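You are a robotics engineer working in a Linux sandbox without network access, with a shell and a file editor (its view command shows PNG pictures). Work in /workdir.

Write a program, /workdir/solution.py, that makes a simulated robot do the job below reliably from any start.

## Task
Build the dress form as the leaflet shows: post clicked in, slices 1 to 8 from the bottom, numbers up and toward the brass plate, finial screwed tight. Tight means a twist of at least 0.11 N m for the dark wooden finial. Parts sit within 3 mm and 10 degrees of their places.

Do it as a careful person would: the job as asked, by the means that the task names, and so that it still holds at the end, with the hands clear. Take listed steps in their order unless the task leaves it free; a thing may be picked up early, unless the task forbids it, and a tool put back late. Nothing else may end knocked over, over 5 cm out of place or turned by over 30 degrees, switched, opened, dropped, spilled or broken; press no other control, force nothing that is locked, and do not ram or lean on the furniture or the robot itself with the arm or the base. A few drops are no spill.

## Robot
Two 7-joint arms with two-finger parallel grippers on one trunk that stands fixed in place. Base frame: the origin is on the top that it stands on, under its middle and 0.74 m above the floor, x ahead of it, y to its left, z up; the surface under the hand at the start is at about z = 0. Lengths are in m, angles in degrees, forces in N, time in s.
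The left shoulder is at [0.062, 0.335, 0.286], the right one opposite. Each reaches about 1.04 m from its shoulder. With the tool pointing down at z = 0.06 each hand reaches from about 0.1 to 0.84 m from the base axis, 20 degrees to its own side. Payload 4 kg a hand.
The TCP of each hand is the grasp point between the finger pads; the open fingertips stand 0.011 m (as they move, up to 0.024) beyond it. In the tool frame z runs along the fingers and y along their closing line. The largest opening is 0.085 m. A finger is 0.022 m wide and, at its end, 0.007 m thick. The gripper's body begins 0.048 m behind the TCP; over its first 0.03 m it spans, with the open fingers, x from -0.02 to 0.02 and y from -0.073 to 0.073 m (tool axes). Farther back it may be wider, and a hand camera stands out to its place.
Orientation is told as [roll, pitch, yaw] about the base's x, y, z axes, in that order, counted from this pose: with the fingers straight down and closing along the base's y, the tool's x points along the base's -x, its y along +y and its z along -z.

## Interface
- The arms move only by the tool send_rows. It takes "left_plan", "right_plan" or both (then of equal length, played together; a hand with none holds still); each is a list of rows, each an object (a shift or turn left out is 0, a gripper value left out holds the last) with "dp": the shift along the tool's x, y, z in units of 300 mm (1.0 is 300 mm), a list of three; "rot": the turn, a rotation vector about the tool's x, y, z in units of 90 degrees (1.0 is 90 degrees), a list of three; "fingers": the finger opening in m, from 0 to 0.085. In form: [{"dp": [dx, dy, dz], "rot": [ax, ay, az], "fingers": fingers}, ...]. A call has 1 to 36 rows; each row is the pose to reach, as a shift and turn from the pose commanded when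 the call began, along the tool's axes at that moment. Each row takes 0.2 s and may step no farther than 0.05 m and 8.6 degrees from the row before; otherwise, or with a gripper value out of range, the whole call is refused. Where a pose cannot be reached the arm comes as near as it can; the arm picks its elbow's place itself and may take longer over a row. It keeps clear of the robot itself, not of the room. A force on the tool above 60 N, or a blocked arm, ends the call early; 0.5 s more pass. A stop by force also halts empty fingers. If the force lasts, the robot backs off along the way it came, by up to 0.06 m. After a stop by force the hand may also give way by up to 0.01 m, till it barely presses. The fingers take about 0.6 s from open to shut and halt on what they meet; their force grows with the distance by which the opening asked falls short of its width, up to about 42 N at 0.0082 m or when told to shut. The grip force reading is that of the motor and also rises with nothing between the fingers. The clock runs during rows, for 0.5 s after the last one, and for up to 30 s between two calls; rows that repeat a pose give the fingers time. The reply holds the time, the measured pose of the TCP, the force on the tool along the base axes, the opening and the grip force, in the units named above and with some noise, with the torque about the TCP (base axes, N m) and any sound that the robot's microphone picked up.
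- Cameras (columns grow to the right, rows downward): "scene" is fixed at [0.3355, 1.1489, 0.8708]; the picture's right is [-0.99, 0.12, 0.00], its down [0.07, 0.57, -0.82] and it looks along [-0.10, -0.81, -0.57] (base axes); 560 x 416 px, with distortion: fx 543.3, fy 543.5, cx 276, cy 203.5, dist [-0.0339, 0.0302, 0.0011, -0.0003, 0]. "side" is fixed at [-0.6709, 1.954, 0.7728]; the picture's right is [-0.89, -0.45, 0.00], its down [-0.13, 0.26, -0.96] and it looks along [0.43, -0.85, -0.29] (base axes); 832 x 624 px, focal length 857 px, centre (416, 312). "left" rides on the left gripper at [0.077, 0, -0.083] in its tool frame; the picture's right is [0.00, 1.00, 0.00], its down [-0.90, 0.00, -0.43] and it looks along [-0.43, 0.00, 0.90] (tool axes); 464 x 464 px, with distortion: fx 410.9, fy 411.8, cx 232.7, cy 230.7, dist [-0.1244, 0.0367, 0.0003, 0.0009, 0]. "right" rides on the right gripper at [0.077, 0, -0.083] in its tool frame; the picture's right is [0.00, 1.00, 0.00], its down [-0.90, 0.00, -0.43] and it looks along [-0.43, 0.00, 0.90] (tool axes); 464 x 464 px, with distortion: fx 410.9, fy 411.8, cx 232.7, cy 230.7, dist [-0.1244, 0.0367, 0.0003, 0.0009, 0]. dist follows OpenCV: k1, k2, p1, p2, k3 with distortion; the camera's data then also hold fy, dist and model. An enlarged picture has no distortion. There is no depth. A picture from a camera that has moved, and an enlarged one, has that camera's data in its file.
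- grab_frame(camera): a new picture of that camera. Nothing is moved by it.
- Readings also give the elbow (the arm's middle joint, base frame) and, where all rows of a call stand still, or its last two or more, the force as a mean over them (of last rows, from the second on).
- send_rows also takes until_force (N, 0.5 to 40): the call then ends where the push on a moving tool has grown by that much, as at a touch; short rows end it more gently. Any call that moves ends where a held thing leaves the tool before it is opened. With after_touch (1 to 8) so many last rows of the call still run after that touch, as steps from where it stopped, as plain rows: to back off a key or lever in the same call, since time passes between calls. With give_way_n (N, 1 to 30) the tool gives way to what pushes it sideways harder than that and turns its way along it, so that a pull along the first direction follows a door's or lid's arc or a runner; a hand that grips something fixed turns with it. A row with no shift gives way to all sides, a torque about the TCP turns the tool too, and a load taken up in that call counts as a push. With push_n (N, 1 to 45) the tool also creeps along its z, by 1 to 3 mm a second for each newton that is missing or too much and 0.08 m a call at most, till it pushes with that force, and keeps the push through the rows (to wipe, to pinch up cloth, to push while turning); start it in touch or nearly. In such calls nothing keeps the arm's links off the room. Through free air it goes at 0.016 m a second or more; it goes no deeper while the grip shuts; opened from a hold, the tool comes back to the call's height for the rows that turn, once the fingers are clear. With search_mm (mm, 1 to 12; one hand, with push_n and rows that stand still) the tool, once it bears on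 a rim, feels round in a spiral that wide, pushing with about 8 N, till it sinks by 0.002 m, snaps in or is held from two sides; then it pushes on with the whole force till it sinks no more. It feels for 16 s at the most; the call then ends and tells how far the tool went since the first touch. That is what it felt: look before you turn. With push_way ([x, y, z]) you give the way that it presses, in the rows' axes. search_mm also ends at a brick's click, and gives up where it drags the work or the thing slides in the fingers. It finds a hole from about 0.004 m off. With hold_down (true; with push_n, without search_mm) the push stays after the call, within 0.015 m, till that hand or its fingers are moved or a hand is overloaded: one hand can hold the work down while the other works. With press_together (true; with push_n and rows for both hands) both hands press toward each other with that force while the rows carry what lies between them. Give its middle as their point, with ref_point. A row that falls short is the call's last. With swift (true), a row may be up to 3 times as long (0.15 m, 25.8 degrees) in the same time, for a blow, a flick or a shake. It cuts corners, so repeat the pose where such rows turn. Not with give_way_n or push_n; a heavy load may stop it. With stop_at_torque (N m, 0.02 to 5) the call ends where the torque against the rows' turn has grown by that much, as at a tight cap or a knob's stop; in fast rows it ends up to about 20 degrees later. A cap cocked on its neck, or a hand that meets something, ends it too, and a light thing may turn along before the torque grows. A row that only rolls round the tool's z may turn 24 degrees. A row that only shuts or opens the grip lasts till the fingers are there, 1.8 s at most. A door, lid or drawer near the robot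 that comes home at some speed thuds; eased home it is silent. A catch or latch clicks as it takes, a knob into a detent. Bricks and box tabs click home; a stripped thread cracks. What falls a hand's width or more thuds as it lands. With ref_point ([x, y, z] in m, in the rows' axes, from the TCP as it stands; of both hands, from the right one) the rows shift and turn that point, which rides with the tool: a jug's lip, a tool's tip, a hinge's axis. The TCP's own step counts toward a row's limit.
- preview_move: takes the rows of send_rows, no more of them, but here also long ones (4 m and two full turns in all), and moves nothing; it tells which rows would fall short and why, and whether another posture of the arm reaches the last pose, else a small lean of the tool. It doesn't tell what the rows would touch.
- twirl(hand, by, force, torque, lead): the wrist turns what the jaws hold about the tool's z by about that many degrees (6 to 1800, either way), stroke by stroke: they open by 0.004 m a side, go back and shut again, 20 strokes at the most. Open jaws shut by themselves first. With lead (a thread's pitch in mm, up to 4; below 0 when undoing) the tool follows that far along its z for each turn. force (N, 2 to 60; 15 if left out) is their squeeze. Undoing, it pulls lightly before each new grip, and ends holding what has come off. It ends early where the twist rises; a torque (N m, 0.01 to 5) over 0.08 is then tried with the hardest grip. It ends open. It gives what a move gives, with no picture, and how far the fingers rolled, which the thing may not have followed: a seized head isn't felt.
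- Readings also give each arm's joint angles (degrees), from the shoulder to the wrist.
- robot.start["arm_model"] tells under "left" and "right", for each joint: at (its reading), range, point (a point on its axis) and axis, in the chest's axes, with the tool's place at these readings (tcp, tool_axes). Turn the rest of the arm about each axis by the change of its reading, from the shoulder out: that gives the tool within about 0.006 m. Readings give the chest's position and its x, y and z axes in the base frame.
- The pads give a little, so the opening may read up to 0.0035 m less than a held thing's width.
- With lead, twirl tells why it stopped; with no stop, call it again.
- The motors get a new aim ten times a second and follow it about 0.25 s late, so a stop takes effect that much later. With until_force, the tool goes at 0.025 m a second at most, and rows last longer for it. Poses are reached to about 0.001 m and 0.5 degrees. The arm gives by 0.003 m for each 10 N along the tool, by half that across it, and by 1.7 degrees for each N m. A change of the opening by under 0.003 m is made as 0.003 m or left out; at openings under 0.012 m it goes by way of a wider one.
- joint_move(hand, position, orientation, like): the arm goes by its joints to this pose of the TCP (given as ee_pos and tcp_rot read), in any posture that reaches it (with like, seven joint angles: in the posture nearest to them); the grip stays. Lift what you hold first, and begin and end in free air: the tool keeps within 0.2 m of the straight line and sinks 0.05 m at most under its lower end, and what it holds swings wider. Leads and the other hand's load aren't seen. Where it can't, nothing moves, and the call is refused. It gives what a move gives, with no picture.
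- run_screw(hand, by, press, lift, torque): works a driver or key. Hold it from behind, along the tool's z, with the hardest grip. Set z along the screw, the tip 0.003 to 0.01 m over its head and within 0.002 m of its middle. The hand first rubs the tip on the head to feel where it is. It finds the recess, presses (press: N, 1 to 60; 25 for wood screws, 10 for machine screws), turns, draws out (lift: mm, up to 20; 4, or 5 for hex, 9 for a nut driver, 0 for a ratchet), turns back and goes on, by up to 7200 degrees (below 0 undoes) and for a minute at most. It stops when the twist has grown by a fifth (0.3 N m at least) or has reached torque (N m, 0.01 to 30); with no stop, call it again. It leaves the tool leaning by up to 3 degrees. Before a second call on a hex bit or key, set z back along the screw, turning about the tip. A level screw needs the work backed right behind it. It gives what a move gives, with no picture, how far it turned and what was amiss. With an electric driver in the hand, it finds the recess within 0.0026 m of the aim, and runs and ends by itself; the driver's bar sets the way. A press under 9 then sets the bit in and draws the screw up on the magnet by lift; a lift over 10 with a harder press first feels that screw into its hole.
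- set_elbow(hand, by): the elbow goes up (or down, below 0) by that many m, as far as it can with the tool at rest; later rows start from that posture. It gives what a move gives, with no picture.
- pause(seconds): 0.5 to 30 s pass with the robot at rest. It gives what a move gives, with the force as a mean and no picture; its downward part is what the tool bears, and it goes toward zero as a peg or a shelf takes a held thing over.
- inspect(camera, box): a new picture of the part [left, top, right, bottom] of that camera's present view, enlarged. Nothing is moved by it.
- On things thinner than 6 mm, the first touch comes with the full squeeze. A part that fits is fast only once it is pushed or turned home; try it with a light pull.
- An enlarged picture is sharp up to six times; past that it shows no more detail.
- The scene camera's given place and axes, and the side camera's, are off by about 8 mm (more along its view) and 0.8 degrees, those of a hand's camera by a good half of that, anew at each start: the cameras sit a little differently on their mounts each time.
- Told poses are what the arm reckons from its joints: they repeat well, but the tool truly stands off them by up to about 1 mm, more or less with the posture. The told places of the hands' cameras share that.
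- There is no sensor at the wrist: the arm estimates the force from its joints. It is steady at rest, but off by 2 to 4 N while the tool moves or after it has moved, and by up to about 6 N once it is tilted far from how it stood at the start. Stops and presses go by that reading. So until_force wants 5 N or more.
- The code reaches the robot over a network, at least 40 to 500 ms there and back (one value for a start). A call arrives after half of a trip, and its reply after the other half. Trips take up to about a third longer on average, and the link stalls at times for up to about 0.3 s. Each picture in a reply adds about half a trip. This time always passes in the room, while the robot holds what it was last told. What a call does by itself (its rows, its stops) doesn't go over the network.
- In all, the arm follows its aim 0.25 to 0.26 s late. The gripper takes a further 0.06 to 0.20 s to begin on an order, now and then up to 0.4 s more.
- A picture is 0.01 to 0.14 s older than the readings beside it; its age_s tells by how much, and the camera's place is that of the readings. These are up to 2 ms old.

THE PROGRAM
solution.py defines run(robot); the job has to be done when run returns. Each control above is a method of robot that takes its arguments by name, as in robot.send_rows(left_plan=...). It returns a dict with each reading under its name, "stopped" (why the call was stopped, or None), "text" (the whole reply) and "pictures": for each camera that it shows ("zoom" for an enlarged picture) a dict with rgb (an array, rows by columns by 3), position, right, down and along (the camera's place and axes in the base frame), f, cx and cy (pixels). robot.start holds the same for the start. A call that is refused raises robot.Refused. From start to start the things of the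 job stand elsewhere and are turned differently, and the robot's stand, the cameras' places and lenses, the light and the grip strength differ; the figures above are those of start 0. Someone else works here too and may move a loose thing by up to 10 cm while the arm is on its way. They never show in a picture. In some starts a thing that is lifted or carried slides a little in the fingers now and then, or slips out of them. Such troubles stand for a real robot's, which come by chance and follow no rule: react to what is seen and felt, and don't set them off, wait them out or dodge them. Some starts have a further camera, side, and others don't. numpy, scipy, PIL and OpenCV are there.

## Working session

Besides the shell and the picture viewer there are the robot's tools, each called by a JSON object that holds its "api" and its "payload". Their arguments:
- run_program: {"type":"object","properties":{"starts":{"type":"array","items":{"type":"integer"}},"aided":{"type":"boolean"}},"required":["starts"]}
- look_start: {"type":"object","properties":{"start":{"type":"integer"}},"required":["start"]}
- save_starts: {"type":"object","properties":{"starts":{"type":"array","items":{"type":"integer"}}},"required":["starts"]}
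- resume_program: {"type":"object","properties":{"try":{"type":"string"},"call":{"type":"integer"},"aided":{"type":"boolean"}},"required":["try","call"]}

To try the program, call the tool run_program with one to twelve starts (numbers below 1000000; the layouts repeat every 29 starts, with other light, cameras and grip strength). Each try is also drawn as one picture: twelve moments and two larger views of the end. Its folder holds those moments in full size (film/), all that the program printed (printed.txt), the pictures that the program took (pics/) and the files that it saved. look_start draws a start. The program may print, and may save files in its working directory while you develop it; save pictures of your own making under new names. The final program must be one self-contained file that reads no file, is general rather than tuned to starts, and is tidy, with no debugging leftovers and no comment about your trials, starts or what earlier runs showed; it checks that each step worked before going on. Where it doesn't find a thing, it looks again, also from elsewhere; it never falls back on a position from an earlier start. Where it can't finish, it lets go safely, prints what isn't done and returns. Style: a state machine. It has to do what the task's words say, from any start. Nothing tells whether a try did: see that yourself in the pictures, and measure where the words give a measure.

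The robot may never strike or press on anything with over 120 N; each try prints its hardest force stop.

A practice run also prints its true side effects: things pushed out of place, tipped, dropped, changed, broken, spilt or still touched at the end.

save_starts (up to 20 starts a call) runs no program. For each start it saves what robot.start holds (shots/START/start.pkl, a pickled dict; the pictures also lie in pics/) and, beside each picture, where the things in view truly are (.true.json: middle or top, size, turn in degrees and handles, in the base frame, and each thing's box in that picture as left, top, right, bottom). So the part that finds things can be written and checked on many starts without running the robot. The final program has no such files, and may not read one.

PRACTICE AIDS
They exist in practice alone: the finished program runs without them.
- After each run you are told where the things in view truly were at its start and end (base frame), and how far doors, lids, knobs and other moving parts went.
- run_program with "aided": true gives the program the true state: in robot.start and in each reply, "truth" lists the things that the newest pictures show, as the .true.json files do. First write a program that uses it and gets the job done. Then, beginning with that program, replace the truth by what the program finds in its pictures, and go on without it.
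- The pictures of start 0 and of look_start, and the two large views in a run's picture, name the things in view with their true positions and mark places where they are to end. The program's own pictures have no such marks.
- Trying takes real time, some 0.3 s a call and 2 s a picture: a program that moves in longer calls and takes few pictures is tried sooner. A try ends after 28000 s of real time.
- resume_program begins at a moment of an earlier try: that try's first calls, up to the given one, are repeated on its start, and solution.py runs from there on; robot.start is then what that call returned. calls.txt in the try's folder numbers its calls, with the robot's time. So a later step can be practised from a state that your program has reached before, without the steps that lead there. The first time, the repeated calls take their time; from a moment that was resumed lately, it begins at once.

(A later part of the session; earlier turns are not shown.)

View /workdir/runs/005_start0/film.png

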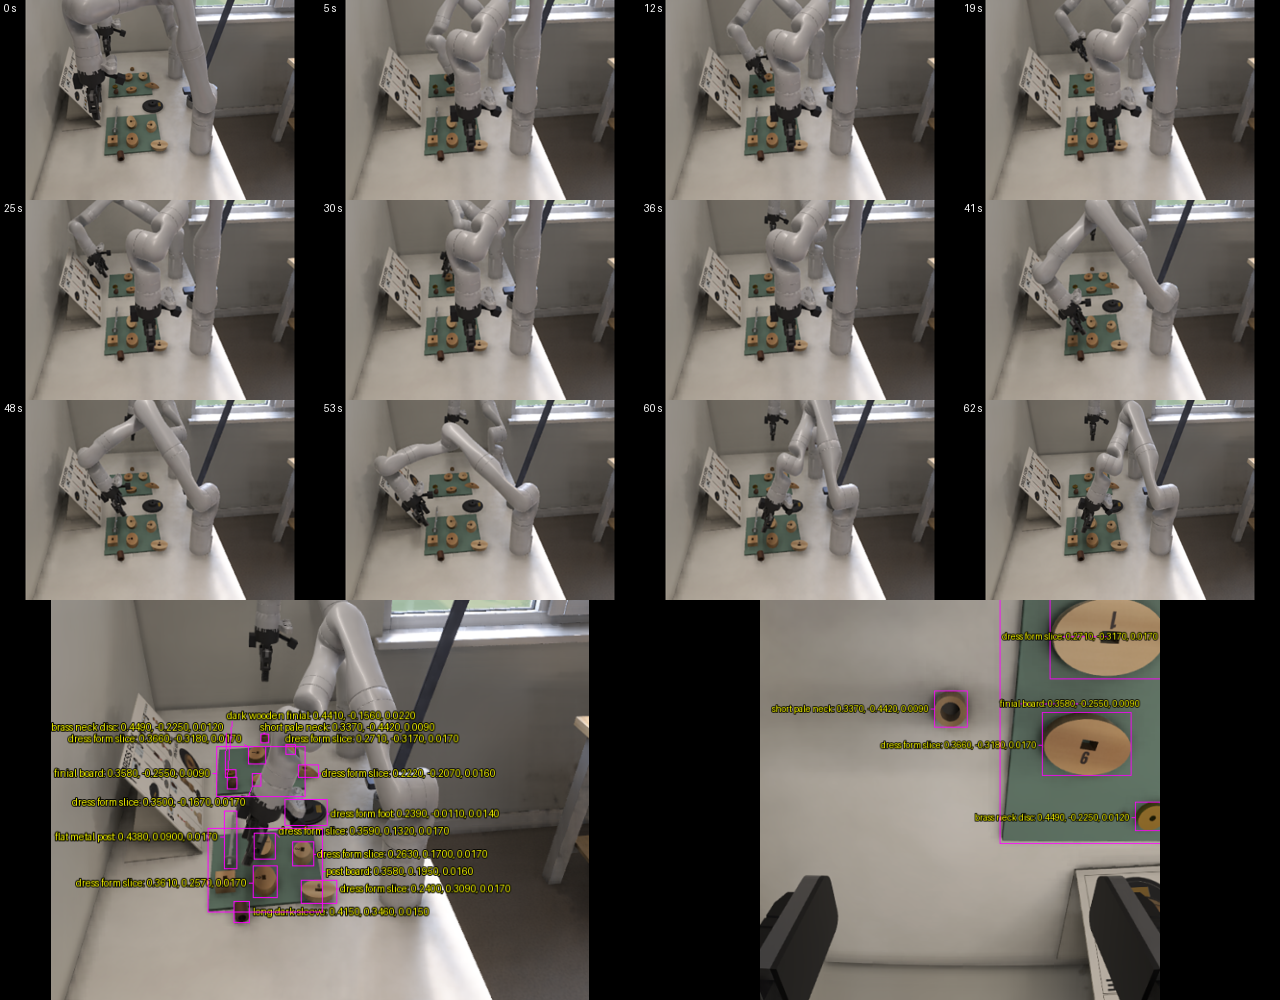

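View /workdir/my/parts0.png

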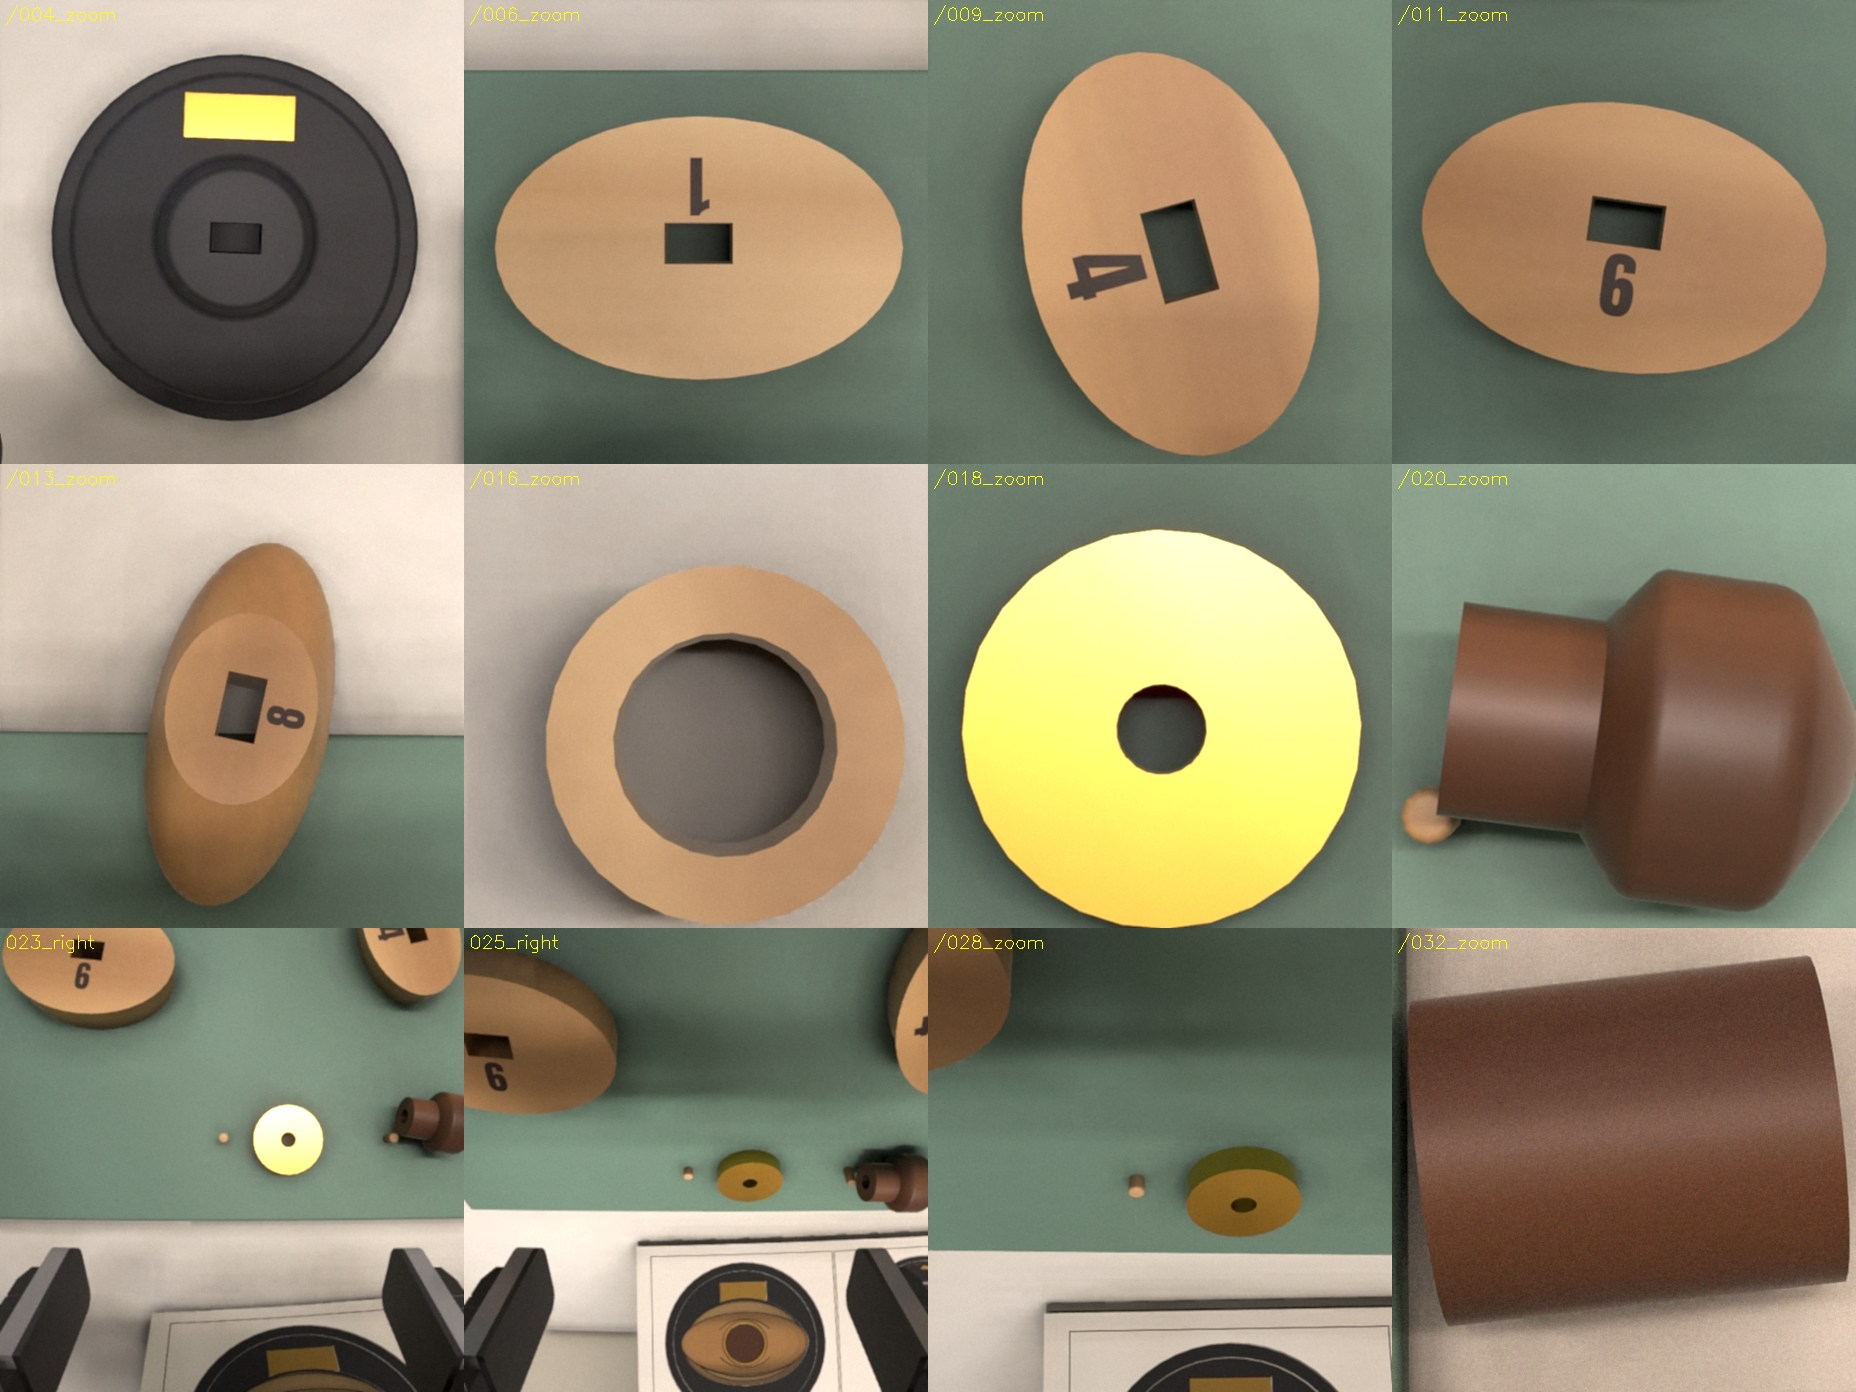

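View /workdir/my/parts1.png

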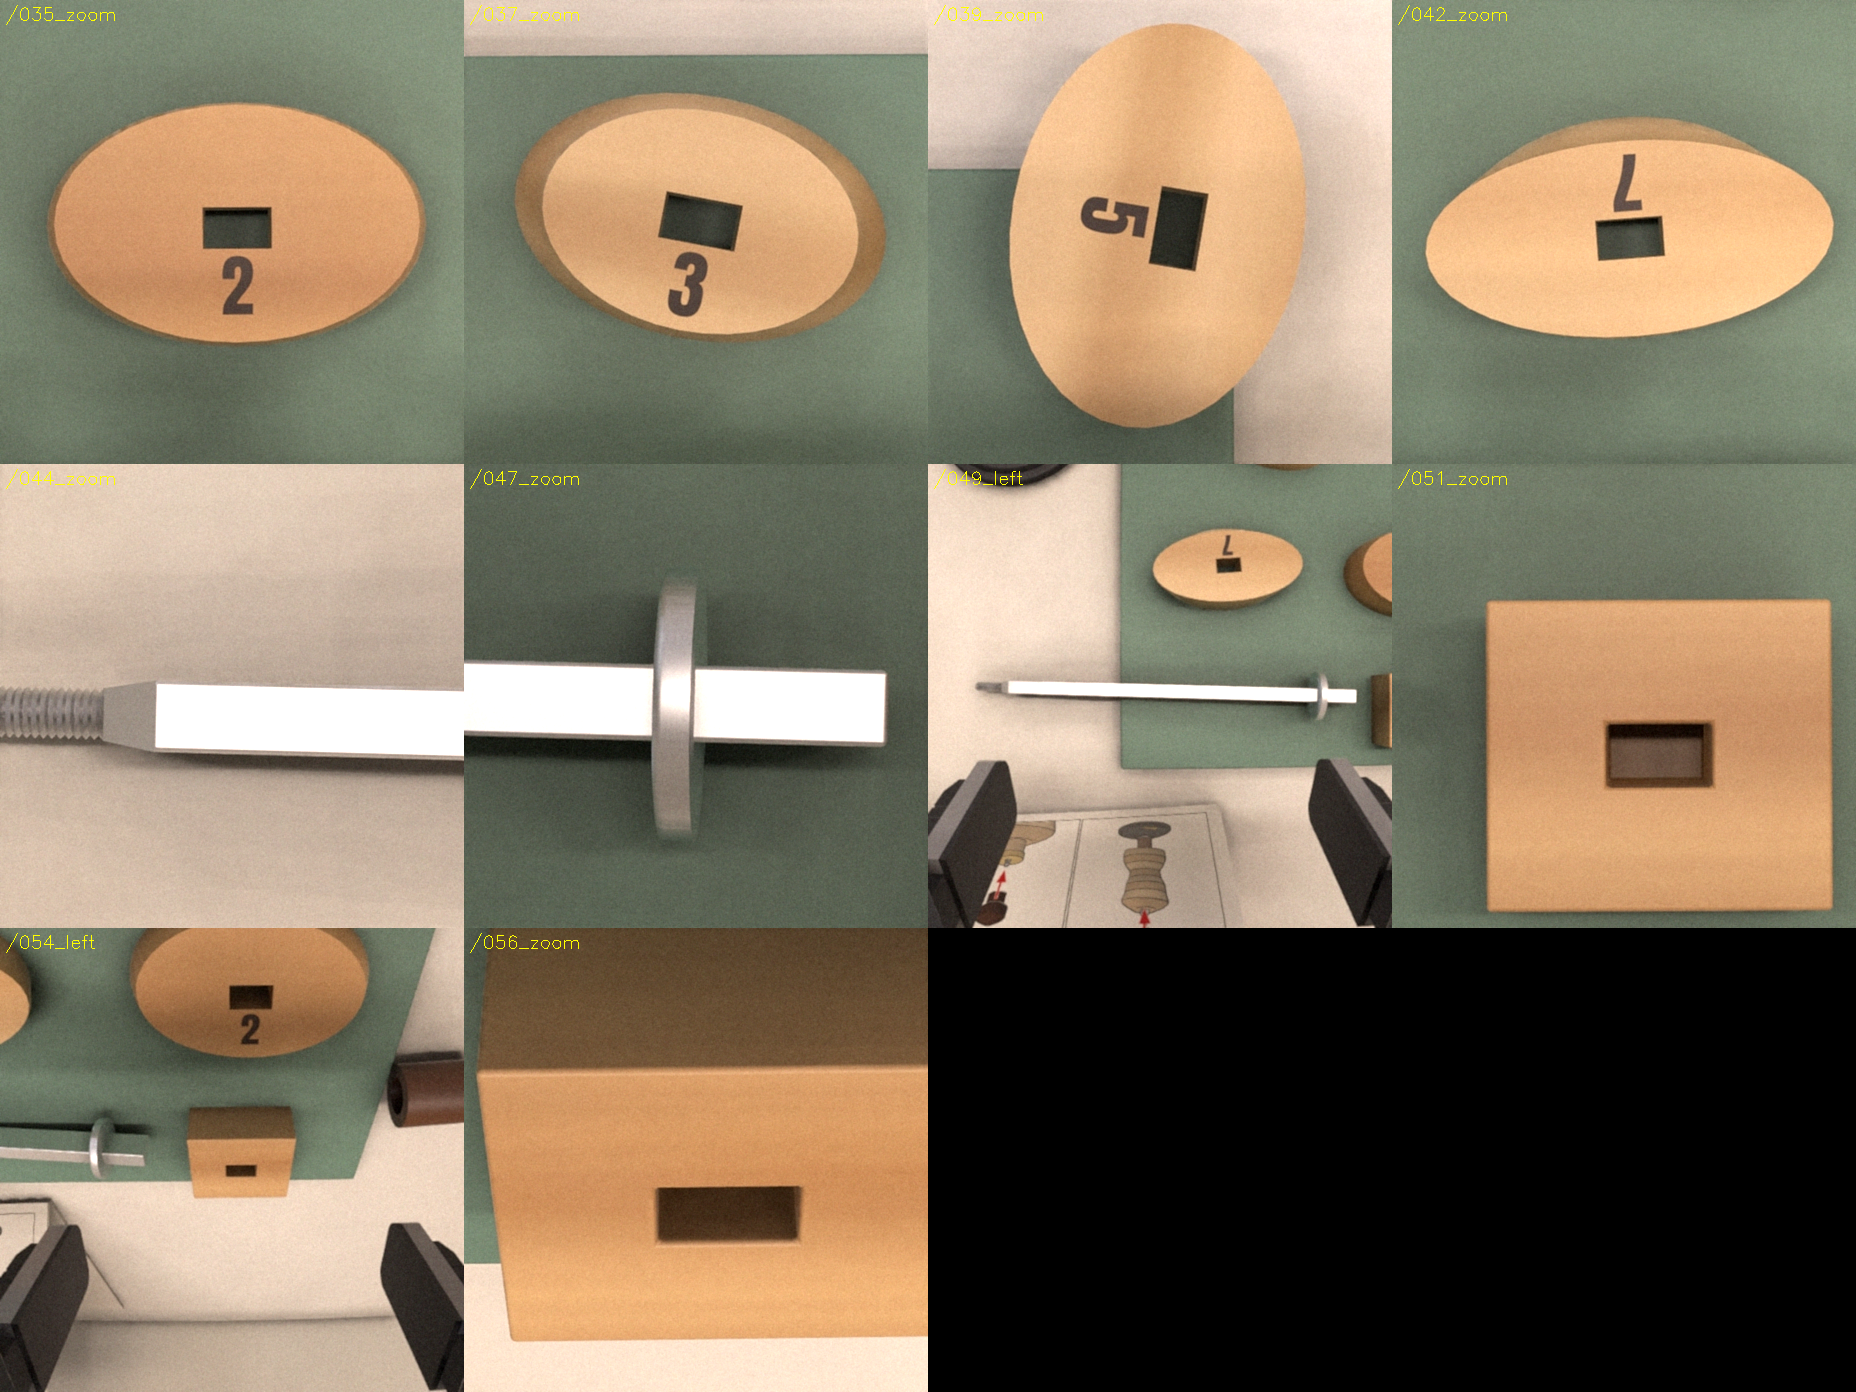

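```bash
cd /workdir; cat > base0.py <<'E'
import numpy as np, cv2, json, pickle
from scipy.spatial.transform import Rotation as Rot
R0=np.diag([-1.,1,-1])
CAMP=np.array([0.077,0,-0.083]); CAMA=np.array([-0.432,0,0.902])
def rmat(rpy): return Rot.from_euler('xyz',rpy,degrees=True).as_matrix()@R0
def rpy(R): return Rot.from_matrix(R@R0.T).as_euler('xyz',degrees=True)
class Bot:
    def __init__(s,robot):
        s.r=robot; s.last=robot.start; s.truth=robot.start.get('truth'); s.n=0; s.f=open('log.pkl','wb'); pickle.dump(('start',{},robot.start),s.f)
    def pose(s,h): return np.array(s.last[h+'_ee_pos']),rmat(s.last[h+'_tcp_rot'])
    def call(s,name,**k):
        try: r=getattr(s.r,name)(**k)
        except s.r.Refused as e:
            print('REFUSED',name,e); return None
        s.n+=1
        pickle.dump((name,k,r),s.f); s.f.flush()
        if 'left_ee_pos' in r:
            s.last=r
            h=k.get('hand') or ('left' if 'left_plan' in k else 'right')
            extra=[l for l in r['text'].split('\n') if not l.startswith(('t:','left_','right_','chest'))]
            print(s.n,name,h,r['t'],r[h+'_ee_pos'],r[h+'_tcp_rot'],'F',r[h+'_force'],'T',r[h+'_torque'],'w',r[h+'_width'],r[h+'_grasp_force'],'q',r[h+'_joint angles'],r['stopped'] or '',extra or '')
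        return r
    def move(s,h,p,R,fingers=None,step=0.04,astep=8,**k):
        p=np.array(p,float)
        p0,Ra=s.pose(h)
        d=Ra.T@(p-p0); rv=Rot.from_matrix(Ra.T@R).as_rotvec(degrees=True)
        n=int(max(1,np.ceil(np.linalg.norm(d)/step),np.ceil(np.linalg.norm(rv)/astep)))
        rows=[{'dp':list(d*i/n/0.3),'rot':list(rv*i/n/90)} for i in range(1,n+1)]
        if fingers is not None:
            for r in rows: r['fingers']=fingers
        return s.call('send_rows',**{h+'_plan':rows},**k)
    def jmove(s,h,p,R,**k): return s.call('joint_move',hand=h,position=[float(x) for x in p],orientation=[float(x) for x in rpy(R)],**k)
    def look(s,h,target,dist,pitch=25.6,yaw=0,box=None,joint=False,pic=True):
        R=rmat([0,pitch,yaw]); c=np.array(target)-R@CAMA*dist; p=c-R@CAMP
        if joint: s.jmove(h,p,R)
        else: s.move(h,p,R)
        if not pic: return
        if box is None: return s.call('grab_frame',camera=h)['pictures'][h]
        return s.call('inspect',camera=h,box=[232-box,231-box,232+box,231+box])['pictures']['zoom']
E
cat base0.py > solution.py; cat >> solution.py <<'E'
def run(robot):
    b=Bot(robot)
    T=robot.start['truth']
    b.move('left',[0.3,0.55,0.3],rmat([0,0,0]))
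    h='right'
    for t in T:
        c=t['centre']
        if c[1]>0.05 or 'leaflet' in t['name'] or 'board' in t['name']: continue
        b.look(h,c,0.2,pic=False)
    b.look(h,[0.46,-0.25,0.01],0.2,pic=False)
    b.look(h,[0.44,-0.25,0.01],0.2,pitch=-25,pic=False)
    b.look(h,[0.239,-0.011,0.02],0.2,pitch=-25,yaw=90,pic=False)
    b.move(h,[0.35,-0.15,0.25],rmat([0,0,0]))
    # the left camera looks at the right gripper
    b.look('left',[0.35,-0.15,0.34],0.36,pitch=-64.4,yaw=-90,joint=True)
    for w in (0.06,0.03,0.0):
        b.move(h,[0.35,-0.15,0.25],rmat([0,0,0]),fingers=w)
        b.call('grab_frame',camera='left')
    b.move(h,[0.35,-0.15,0.25],rmat([0,0,90]),fingers=0.085)
    b.call('grab_frame',camera='left')
    for w in (0.06,0.03,0.0):
        b.move(h,[0.35,-0.15,0.25],rmat([0,0,90]),fingers=w)
        b.call('grab_frame',camera='left')
    b.jmove(h,[0.35,-0.15,0.25],rmat([0,0,-90]))
    b.call('grab_frame',camera='left')
    r=robot.preview_move(right_plan=[{'dp':[0,0,0],'rot':[0,0,1]},{'dp':[0,0,0],'rot':[0,0,2]},{'dp':[1,0,0],'rot':[0,0,2]}]); print(r)
E
```

```text
(no output)
```

{"api": "run_program", "payload": {"starts": [0], "aided": true}}

```text
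start 0: the program ran to its end; ended at 57 s after 32 calls; force stops 0; side effects: none; picture: runs/006_start0/film.png
truly, at the start (base frame, m): dress form foot middle [0.239, -0.011, 0.014], turned -92.0 degrees; long dark sleeve middle [0.415, 0.346, 0.015], turned -174.0 degrees; dress form slice middle [0.271, -0.317, 0.017], turned -90.0 degrees; dress form slice middle [0.361, 0.257, 0.017], turned 90.0 degrees; dress form slice middle [0.263, 0.17, 0.017], turned 79.0 degrees; dress form slice middle [0.35, -0.167, 0.017], turned 15.0 degrees; dress form slice middle [0.24, 0.309, 0.017], turned -10.0 degrees; dress form slice middle [0.366, -0.318, 0.017], turned 82.0 degrees; dress form slice middle [0.359, 0.132, 0.017], turned -86.0 degrees; dress form slice middle [0.222, -0.207, 0.016], turned 168.0 degrees; short pale neck middle [0.337, -0.442, 0.009], turned -109.0 degrees; brass neck disc middle [0.449, -0.225, 0.012], turned -140.0 degrees; flat metal post middle [0.438, 0.09, 0.017], turned -90.0 degrees; dark wooden finial middle [0.441, -0.156, 0.022], turned 83.0 degrees; dress form leaflet middle [0.619, -0.076, 0.133], turned -87.0 degrees; finial board middle [0.358, -0.255, 0.009], turned -90.0 degrees
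truly, at the end (base frame, m): dress form foot middle [0.239, -0.011, 0.014], turned -92.0 degrees; long dark sleeve middle [0.415, 0.346, 0.015], turned -174.0 degrees; dress form slice middle [0.271, -0.317, 0.017], turned -90.0 degrees; dress form slice middle [0.361, 0.257, 0.017], turned 90.0 degrees; dress form slice middle [0.263, 0.17, 0.017], turned 79.0 degrees; dress form slice middle [0.35, -0.167, 0.017], turned 15.0 degrees; dress form slice middle [0.24, 0.309, 0.017], turned -10.0 degrees; dress form slice middle [0.366, -0.318, 0.017], turned 82.0 degrees; dress form slice middle [0.359, 0.132, 0.017], turned -86.0 degrees; dress form slice middle [0.222, -0.207, 0.016], turned 168.0 degrees; short pale neck middle [0.337, -0.442, 0.009], turned -109.0 degrees; brass neck disc middle [0.449, -0.225, 0.012], turned -140.0 degrees; flat metal post middle [0.438, 0.09, 0.017], turned -90.0 degrees; dark wooden finial middle [0.441, -0.156, 0.022], turned 83.0 degrees; finial board middle [0.358, -0.255, 0.009], turned -90.0 degrees; dress form leaflet middle [0.619, -0.076, 0.133], turned -87.0 degrees
last pose from here; it does with the tool turned by [11.0, 11.0, 0.0] degrees about the base axes)', 'truth': [{'name': 'dress form foot', 'centre': [0.239, -0.011, 0.014], 'size': [0.116, 0.116, 0.028], 'yaw': -92.0, 'tilt': 0, 'foot_top_z': [0.0, 0.028]}, {'name': 'long dark sleeve', 'centre': [0.415, 0.346, 0.015], 'size': [0.03, 0.03, 0.036], 'yaw': -174.0, 'tilt': 90, 'foot_top_z': [-0.004, 0.033]}, {'name': 'dress form slice', 'centre': [0.271, -0.317, 0.017], 'size': [0.09, 0.058, 0.018], 'yaw': -90.0, 'tilt': 0, 'foot_top_z': [0.008, 0.026]}, {'name': 'dress form slice', 'centre': [0.361, 0.257, 0.017], 'size': [0.09, 0.058, 0.018], 'yaw': 90.0,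 'tilt': 0, 'foot_top_z': [0.008, 0.026]}, {'name': 'dress form slice', 'centre': [0.263, 0.17, 0.017], 'size': [0.08, 0.052, 0.018], 'yaw': 79.0, 'tilt': 0, 'foot_top_z': [0.008, 0.026]}, {'name': 'dress form slice', 'centre': [0.35, -0.167, 0.017], 'size': [0.066, 0.046, 0.018], 'yaw': 15.0, 'tilt': 0, 'foot_top_z': [0.008, 0.026]}, {'name': 'dress form slice', 'centre': [0.24, 0.309, 0.017], 'size': [0.078, 0.056, 0.018], 'yaw': -10.0, 'tilt': 0, 'foot_top_z': [0.008, 0.026]}, {'name': 'dress form slice', 'centre': [0.366, -0.318, 0.017], 'size': [0.082, 0.056, 0.018], 'yaw': 82.0, 'tilt': 0, 'foot_top_z': [0.008, 0.026]}, {'name': 'dress form slice', 'centre': [0.359, 0.132, 0.017], 'size': [0.092, 0.054, 0.018], 'yaw': -86.0, 'tilt': 0, 'foot_top_z': [0.008, 0.026]}, {'name': 'dress form slice', 'centre': [0.222, -0.207, 0.016], 'size': [0.092, 0.044, 0.018], 'yaw': 168.0, 'tilt': 9, 'foot_top_z': [-0.001, 0.033]}, {'name': 'short pale neck', 'centre': [0.337, -0.442, 0.009], 'size': [0.028, 0.028, 0.018], 'yaw': -109.0, 'tilt': 0, 'foot_top_z': [0.0, 0.018]}, {'name': 'brass neck disc', 'centre': [0.449, -0.225, 0.012], 'size': [0.032, 0.03, 0.008], 'yaw': -140.0, 'tilt': 0, 'foot_top_z': [0.008, 0.016]}, {'name': 'flat metal post', 'centre': [0.438, 0.09, 0.017], 'size': [0.03, 0.03, 0.239], 'yaw': -90.0, 'tilt': 94, 'foot_top_z': [-0.006, 0.039]}, {'name': 'dark wooden finial', 'centre': [0.441, -0.156, 0.022], 'size': [0.028, 0.028, 0.034], 'yaw': 83.0, 'tilt': 94, 'foot_top_z': [0.007, 0.037]}, {'name': 'finial board', 'centre': [0.358, -0.255, 0.009], 'size': [0.26, 0.26, 0.017], 'yaw': -90.0, 'tilt': 0, 'foot_top_z': [0.0, 0.017]}, {'name': 'dress form leaflet', 'centre': [0.619, -0.076, 0.133], 'size': [0.42, 0.193, 0.265], 'yaw': -87.0, 'tilt': 0, 'foot_top_z':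 [0.0, 0.265]}], 'pictures': {}}
```

```bash
cd /workdir; d=$(ls -d runs/*/ | tail -1); ls $d $d/pics; cut -c1-330 $d/printed.txt
```

```text
runs/006_start0/:
calls.txt
film
film.png
log.pkl
pics
printed.txt
solution.py

runs/006_start0//pics:
000_left.json
000_left.png
000_right.json
000_right.png
000_scene.json
000_scene.png
000_side.json
000_side.png
020_left.json
020_left.png
022_left.json
022_left.png
024_left.json
024_left.png
027_left.json
027_left.png
029_left.json
029_left.png
032_left.json
032_left.png
034_left.json
034_left.png
036_left.json
036_left.png
039_left.json
039_left.png
1 send_rows left 2.4 [0.3003, 0.55, 0.3] [0.1, -0.1, 0.1] F [0.5, -0.7, 1.8] T [0.31, 0.11, 0.05] w 0.0852 0.1 q [14.8, 4.1, 62.4, 105.8, -3.8, 72.2, -131.4]  ["left joints allow a turn about the tool's z of: [310.0, -110.0]"]
2 send_rows right 4.7 [0.2728, -0.0109, 0.106] [-0.3, 25.8, -0.1] F [-1.1, 0.6, 1.1] T [-0.19, -0.45, -0.05] w 0.0852 0.1 q [28.3, 40.7, -22.2, 98.7, -5.0, 61.0, 135.3]  ["right joints allow a turn about the tool's z of: [360.0, -110.0]"]
3 send_rows right 7.8 [0.3053, -0.3164, 0.1075] [0.3, 25.4, 0.2] F [0.0, -1.2, 1.3] T [0.15, -0.04, -0.23] w 0.0852 0.1 q [-17.6, 32.9, -26.8, 116.9, 12.0, 59.3, 163.0]  ["right joints allow a turn about the tool's z of: [360.0, -80.0]"]
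4 send_rows right 10.3 [0.3834, -0.1685, 0.1091] [0.1, 25.4, 0.1] F [0.6, 0.8, 0.2] T [-0.22, 0.0, -0.23] w 0.0852 0.1 q [1.6, 42.7, -28.3, 96.1, 7.9, 68.5, 148.5]  ["right joints allow a turn about the tool's z of: [360.0, -80.0]"]
5 send_rows right 12.6 [0.3988, -0.3167, 0.1093] [-0.2, 26.0, -0.1] F [-1.1, 0.0, 0.0] T [-0.16, -0.26, -0.52] w 0.0852 0.1 q [-14.4, 41.1, -25.1, 98.1, 13.3, 70.6, 163.8]  ["right joints allow a turn about the tool's z of: [360.0, -60.0]"]
6 send_rows right 14.3 [0.2561, -0.206, 0.1076] [-0.2, 25.3, -0.1] F [-1.1, -0.7, 0.1] T [0.08, -0.33, -0.19] w 0.0852 0.1 q [-3.2, 31.9, -32.5, 121.7, 6.0, 53.7, 146.9]  ["right joints allow a turn about the tool's z of: [360.0, -110.0]"]
7 send_rows right 16.4 [0.3702, -0.4432, 0.0995] [0.3, 25.5, -0.1] F [-1.5, -1.8, 0.2] T [0.32, -0.24, -0.41] w 0.0852 0.0 q [-40.3, 45.2, -40.7, 101.4, 29.6, 72.6, 165.5]  ["right joints allow a turn about the tool's z of: [360.0, -50.0]"]
8 send_rows right 19.4 [0.4818, -0.2264, 0.1032] [0.1, 25.7, -0.2] F [-0.2, -0.7, 1.1] T [0.17, -0.28, 0.02] w 0.0852 0.0 q [-10.4, 55.4, -41.6, 77.3, 23.1, 82.8, 147.6]  ["right joints allow a turn about the tool's z of: [360.0, -60.0]"]
9 send_rows right 20.6 [0.4744, -0.1552, 0.1145] [0.0, 25.7, 0.3] F [-0.6, -1.1, -1.0] T [0.06, -0.19, -0.22] w 0.0852 0.0 q [-2.8, 55.8, -42.5, 74.1, 21.0, 84.0, 141.8]  ["right joints allow a turn about the tool's z of: [360.0, -60.0]"]
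10 send_rows right 22.7 [0.4935, -0.2495, 0.1018] [0.0, 25.7, 0.3] F [0.2, -0.3, 0.8] T [0.12, 0.0, -0.23] w 0.0852 0.1 q [-12.2, 56.3, -41.3, 75.4, 24.3, 84.3, 150.4]  ["right joints allow a turn about the tool's z of: [360.0, -50.0]"]
11 send_rows right 26.7 [0.3914, -0.2487, 0.0937] [-0.3, -24.8, 0.0] F [-0.3, -1.4, 0.6] T [0.35, 0.16, -0.02] w 0.0852 0.2 q [-28.6, 56.6, -85.6, 144.8, 96.7, 71.8, 59.8]  ["right joints allow a turn about the tool's z of: [230.0, -110.0]"]
12 send_rows right 27.7 [0.3918, -0.2477, 0.0946] [-0.3, -24.7, 0.4] F [0.1, -1.4, -0.3] T [0.28, 0.24, -0.13] w 0.0852 0.0 q [-28.8, 56.5, -85.8, 144.7, 96.5, 71.6, 60.5]  ['right hand out of reach, approached as far as the arm can: row 1 (row 1: joint 4 at its end (1 is at the shoulder); short by 0.019 m and 7.0 degrees)', "ri
13 send_rows right 29.5 [0.349, -0.1504, 0.2502] [0.0, -0.2, 0.0] F [0.3, -1.2, 0.1] T [0.02, 0.03, -0.22] w 0.0852 0.1 q [-23.9, 46.3, -100.3, 107.3, 45.7, 85.3, 94.3]  ["right joints allow a turn about the tool's z of: [320.0, -100.0]"]
14 joint_move left 34.4 [0.3508, 0.1015, 0.3737] [0.3, -64.5, -90.1] F [-1.1, 0.9, -1.1] T [0.38, -0.24, -0.02] w 0.0852 0.0 q [-19.5, 7.1, -10.3, 121.8, -63.4, 80.2, -51.5]  
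16 send_rows right 36.2 [0.3501, -0.1502, 0.2498] [0.0, -0.1, 0.0] F [0.1, -1.8, 0.7] T [0.08, -0.01, -0.2] w 0.06 0.2 q [-23.8, 46.5, -100.2, 107.2, 45.8, 85.4, 94.4]  ["right joints allow a turn about the tool's z of: [320.0, -100.0]"]
18 send_rows right 38.1 [0.3501, -0.1502, 0.2498] [0.0, -0.1, 0.0] F [0.3, -1.6, 0.6] T [0.06, 0.01, -0.19] w 0.0299 0.2 q [-23.8, 46.5, -100.2, 107.2, 45.8, 85.4, 94.4]  ["right joints allow a turn about the tool's z of: [320.0, -100.0]"]
20 send_rows right 39.9 [0.3501, -0.1502, 0.2498] [0.0, -0.1, 0.0] F [0.1, -1.5, 0.7] T [0.05, -0.01, -0.19] w 0.0 31.2 q [-23.8, 46.5, -100.2, 107.2, 45.8, 85.4, 94.4]  ["right joints allow a turn about the tool's z of: [320.0, -100.0]"]
22 send_rows right 43.5 [0.3497, -0.1499, 0.25] [0.4, 0.0, 89.9] F [0.8, -0.6, -0.7] T [0.0, 0.34, -0.15] w 0.0852 0.1 q [-14.7, 65.5, -117.7, 106.9, 56.7, 106.4, 166.5]  ["right joints allow a turn about the tool's z of: [360.0, -10.0]"]
24 send_rows right 45.3 [0.3496, -0.1499, 0.2501] [-0.1, 0.2, 89.8] F [0.2, -1.3, -1.2] T [0.14, 0.25, -0.22] w 0.0604 0.1 q [-14.7, 65.2, -117.6, 107.2, 56.9, 106.3, 166.2]  ["right joints allow a turn about the tool's z of: [360.0, -10.0]"]
26 send_rows right 47.1 [0.3504, -0.1498, 0.2502] [-0.1, -0.2, 90.3] F [0.3, -2.2, -1.4] T [0.42, 0.05, -0.22] w 0.0304 0.0 q [-14.8, 65.4, -117.9, 107.3, 57.1, 106.3, 166.8]  ["right joints allow a turn about the tool's z of: [360.0, -10.0]"]
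28 send_rows right 48.9 [0.3495, -0.1495, 0.2504] [-0.1, -0.2, 89.8] F [0.6, -1.8, -1.4] T [0.38, 0.01, -0.13] w 0.0 30.4 q [-14.9, 65.3, -117.8, 107.4, 57.0, 106.1, 166.2]  ["right joints allow a turn about the tool's z of: [360.0, -10.0]"]
30 joint_move right 56.1 [0.3499, -0.1499, 0.2499] [0.1, 0.0, -90.0] F [-0.4, -0.4, 0.6] T [0.03, -0.02, -0.07] w 0.0 31.2 q [0.1, 11.2, -37.1, 107.8, 7.6, 63.3, 49.9]  
{'stopped': None, 'text': 'right hand would fall short: row 3 (row 3: the arm would meet the other arm; short by 0.036 m and 0.0 degrees; no clear posture reaches the last pose from here; it does with the tool turned by [11.0, 11.0, 0.0] degrees about the base axes)', 'right hand would fall short': 'row 3 (row 3: the arm would m
```

```bash
cd /workdir; cat > sheet.py <<'E'
import cv2,numpy as np,glob,sys
def sheet(fs,out,cols=4,gain=1.3,size=464):
    ims=[]
    for f in fs:
        im=cv2.imread(f) if isinstance(f,str) else f
        im=np.clip(im*gain,0,255).astype('uint8')
        s=size/max(im.shape[:2]); im=cv2.resize(im,None,fx=s,fy=s,interpolation=cv2.INTER_AREA if s<1 else cv2.INTER_CUBIC)
        o=np.zeros((size,size,3),'uint8'); o[:im.shape[0],:im.shape[1]]=im[:size,:size]
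        if isinstance(f,str): cv2.putText(o,f.split('/')[-1][:-4],(5,15),0,0.5,(0,255,255),1)
        ims.append(o)
    while len(ims)%cols: ims.append(ims[0]*0)
    cv2.imwrite(out,np.vstack([np.hstack(ims[i:i+cols]) for i in range(0,len(ims),cols)]))
if __name__=='__main__':
    d=glob.glob(f'runs/{sys.argv[1]}*')[0]
    fs=[f for f in sorted(glob.glob(d+'/pics/*.png')) if '/000_' not in f]
    a=int(sys.argv[2]) if len(sys.argv)>2 else 0; b=int(sys.argv[3]) if len(sys.argv)>3 else a+12
    print(len(fs))
    sheet(fs[a:b],'my/sheet.png',cols=int(sys.argv[4]) if len(sys.argv)>4 else 4,size=int(sys.argv[5]) if len(sys.argv)>5 else 400)
E
python3 sheet.py 006 0 9 3 560
```

```text
9
```

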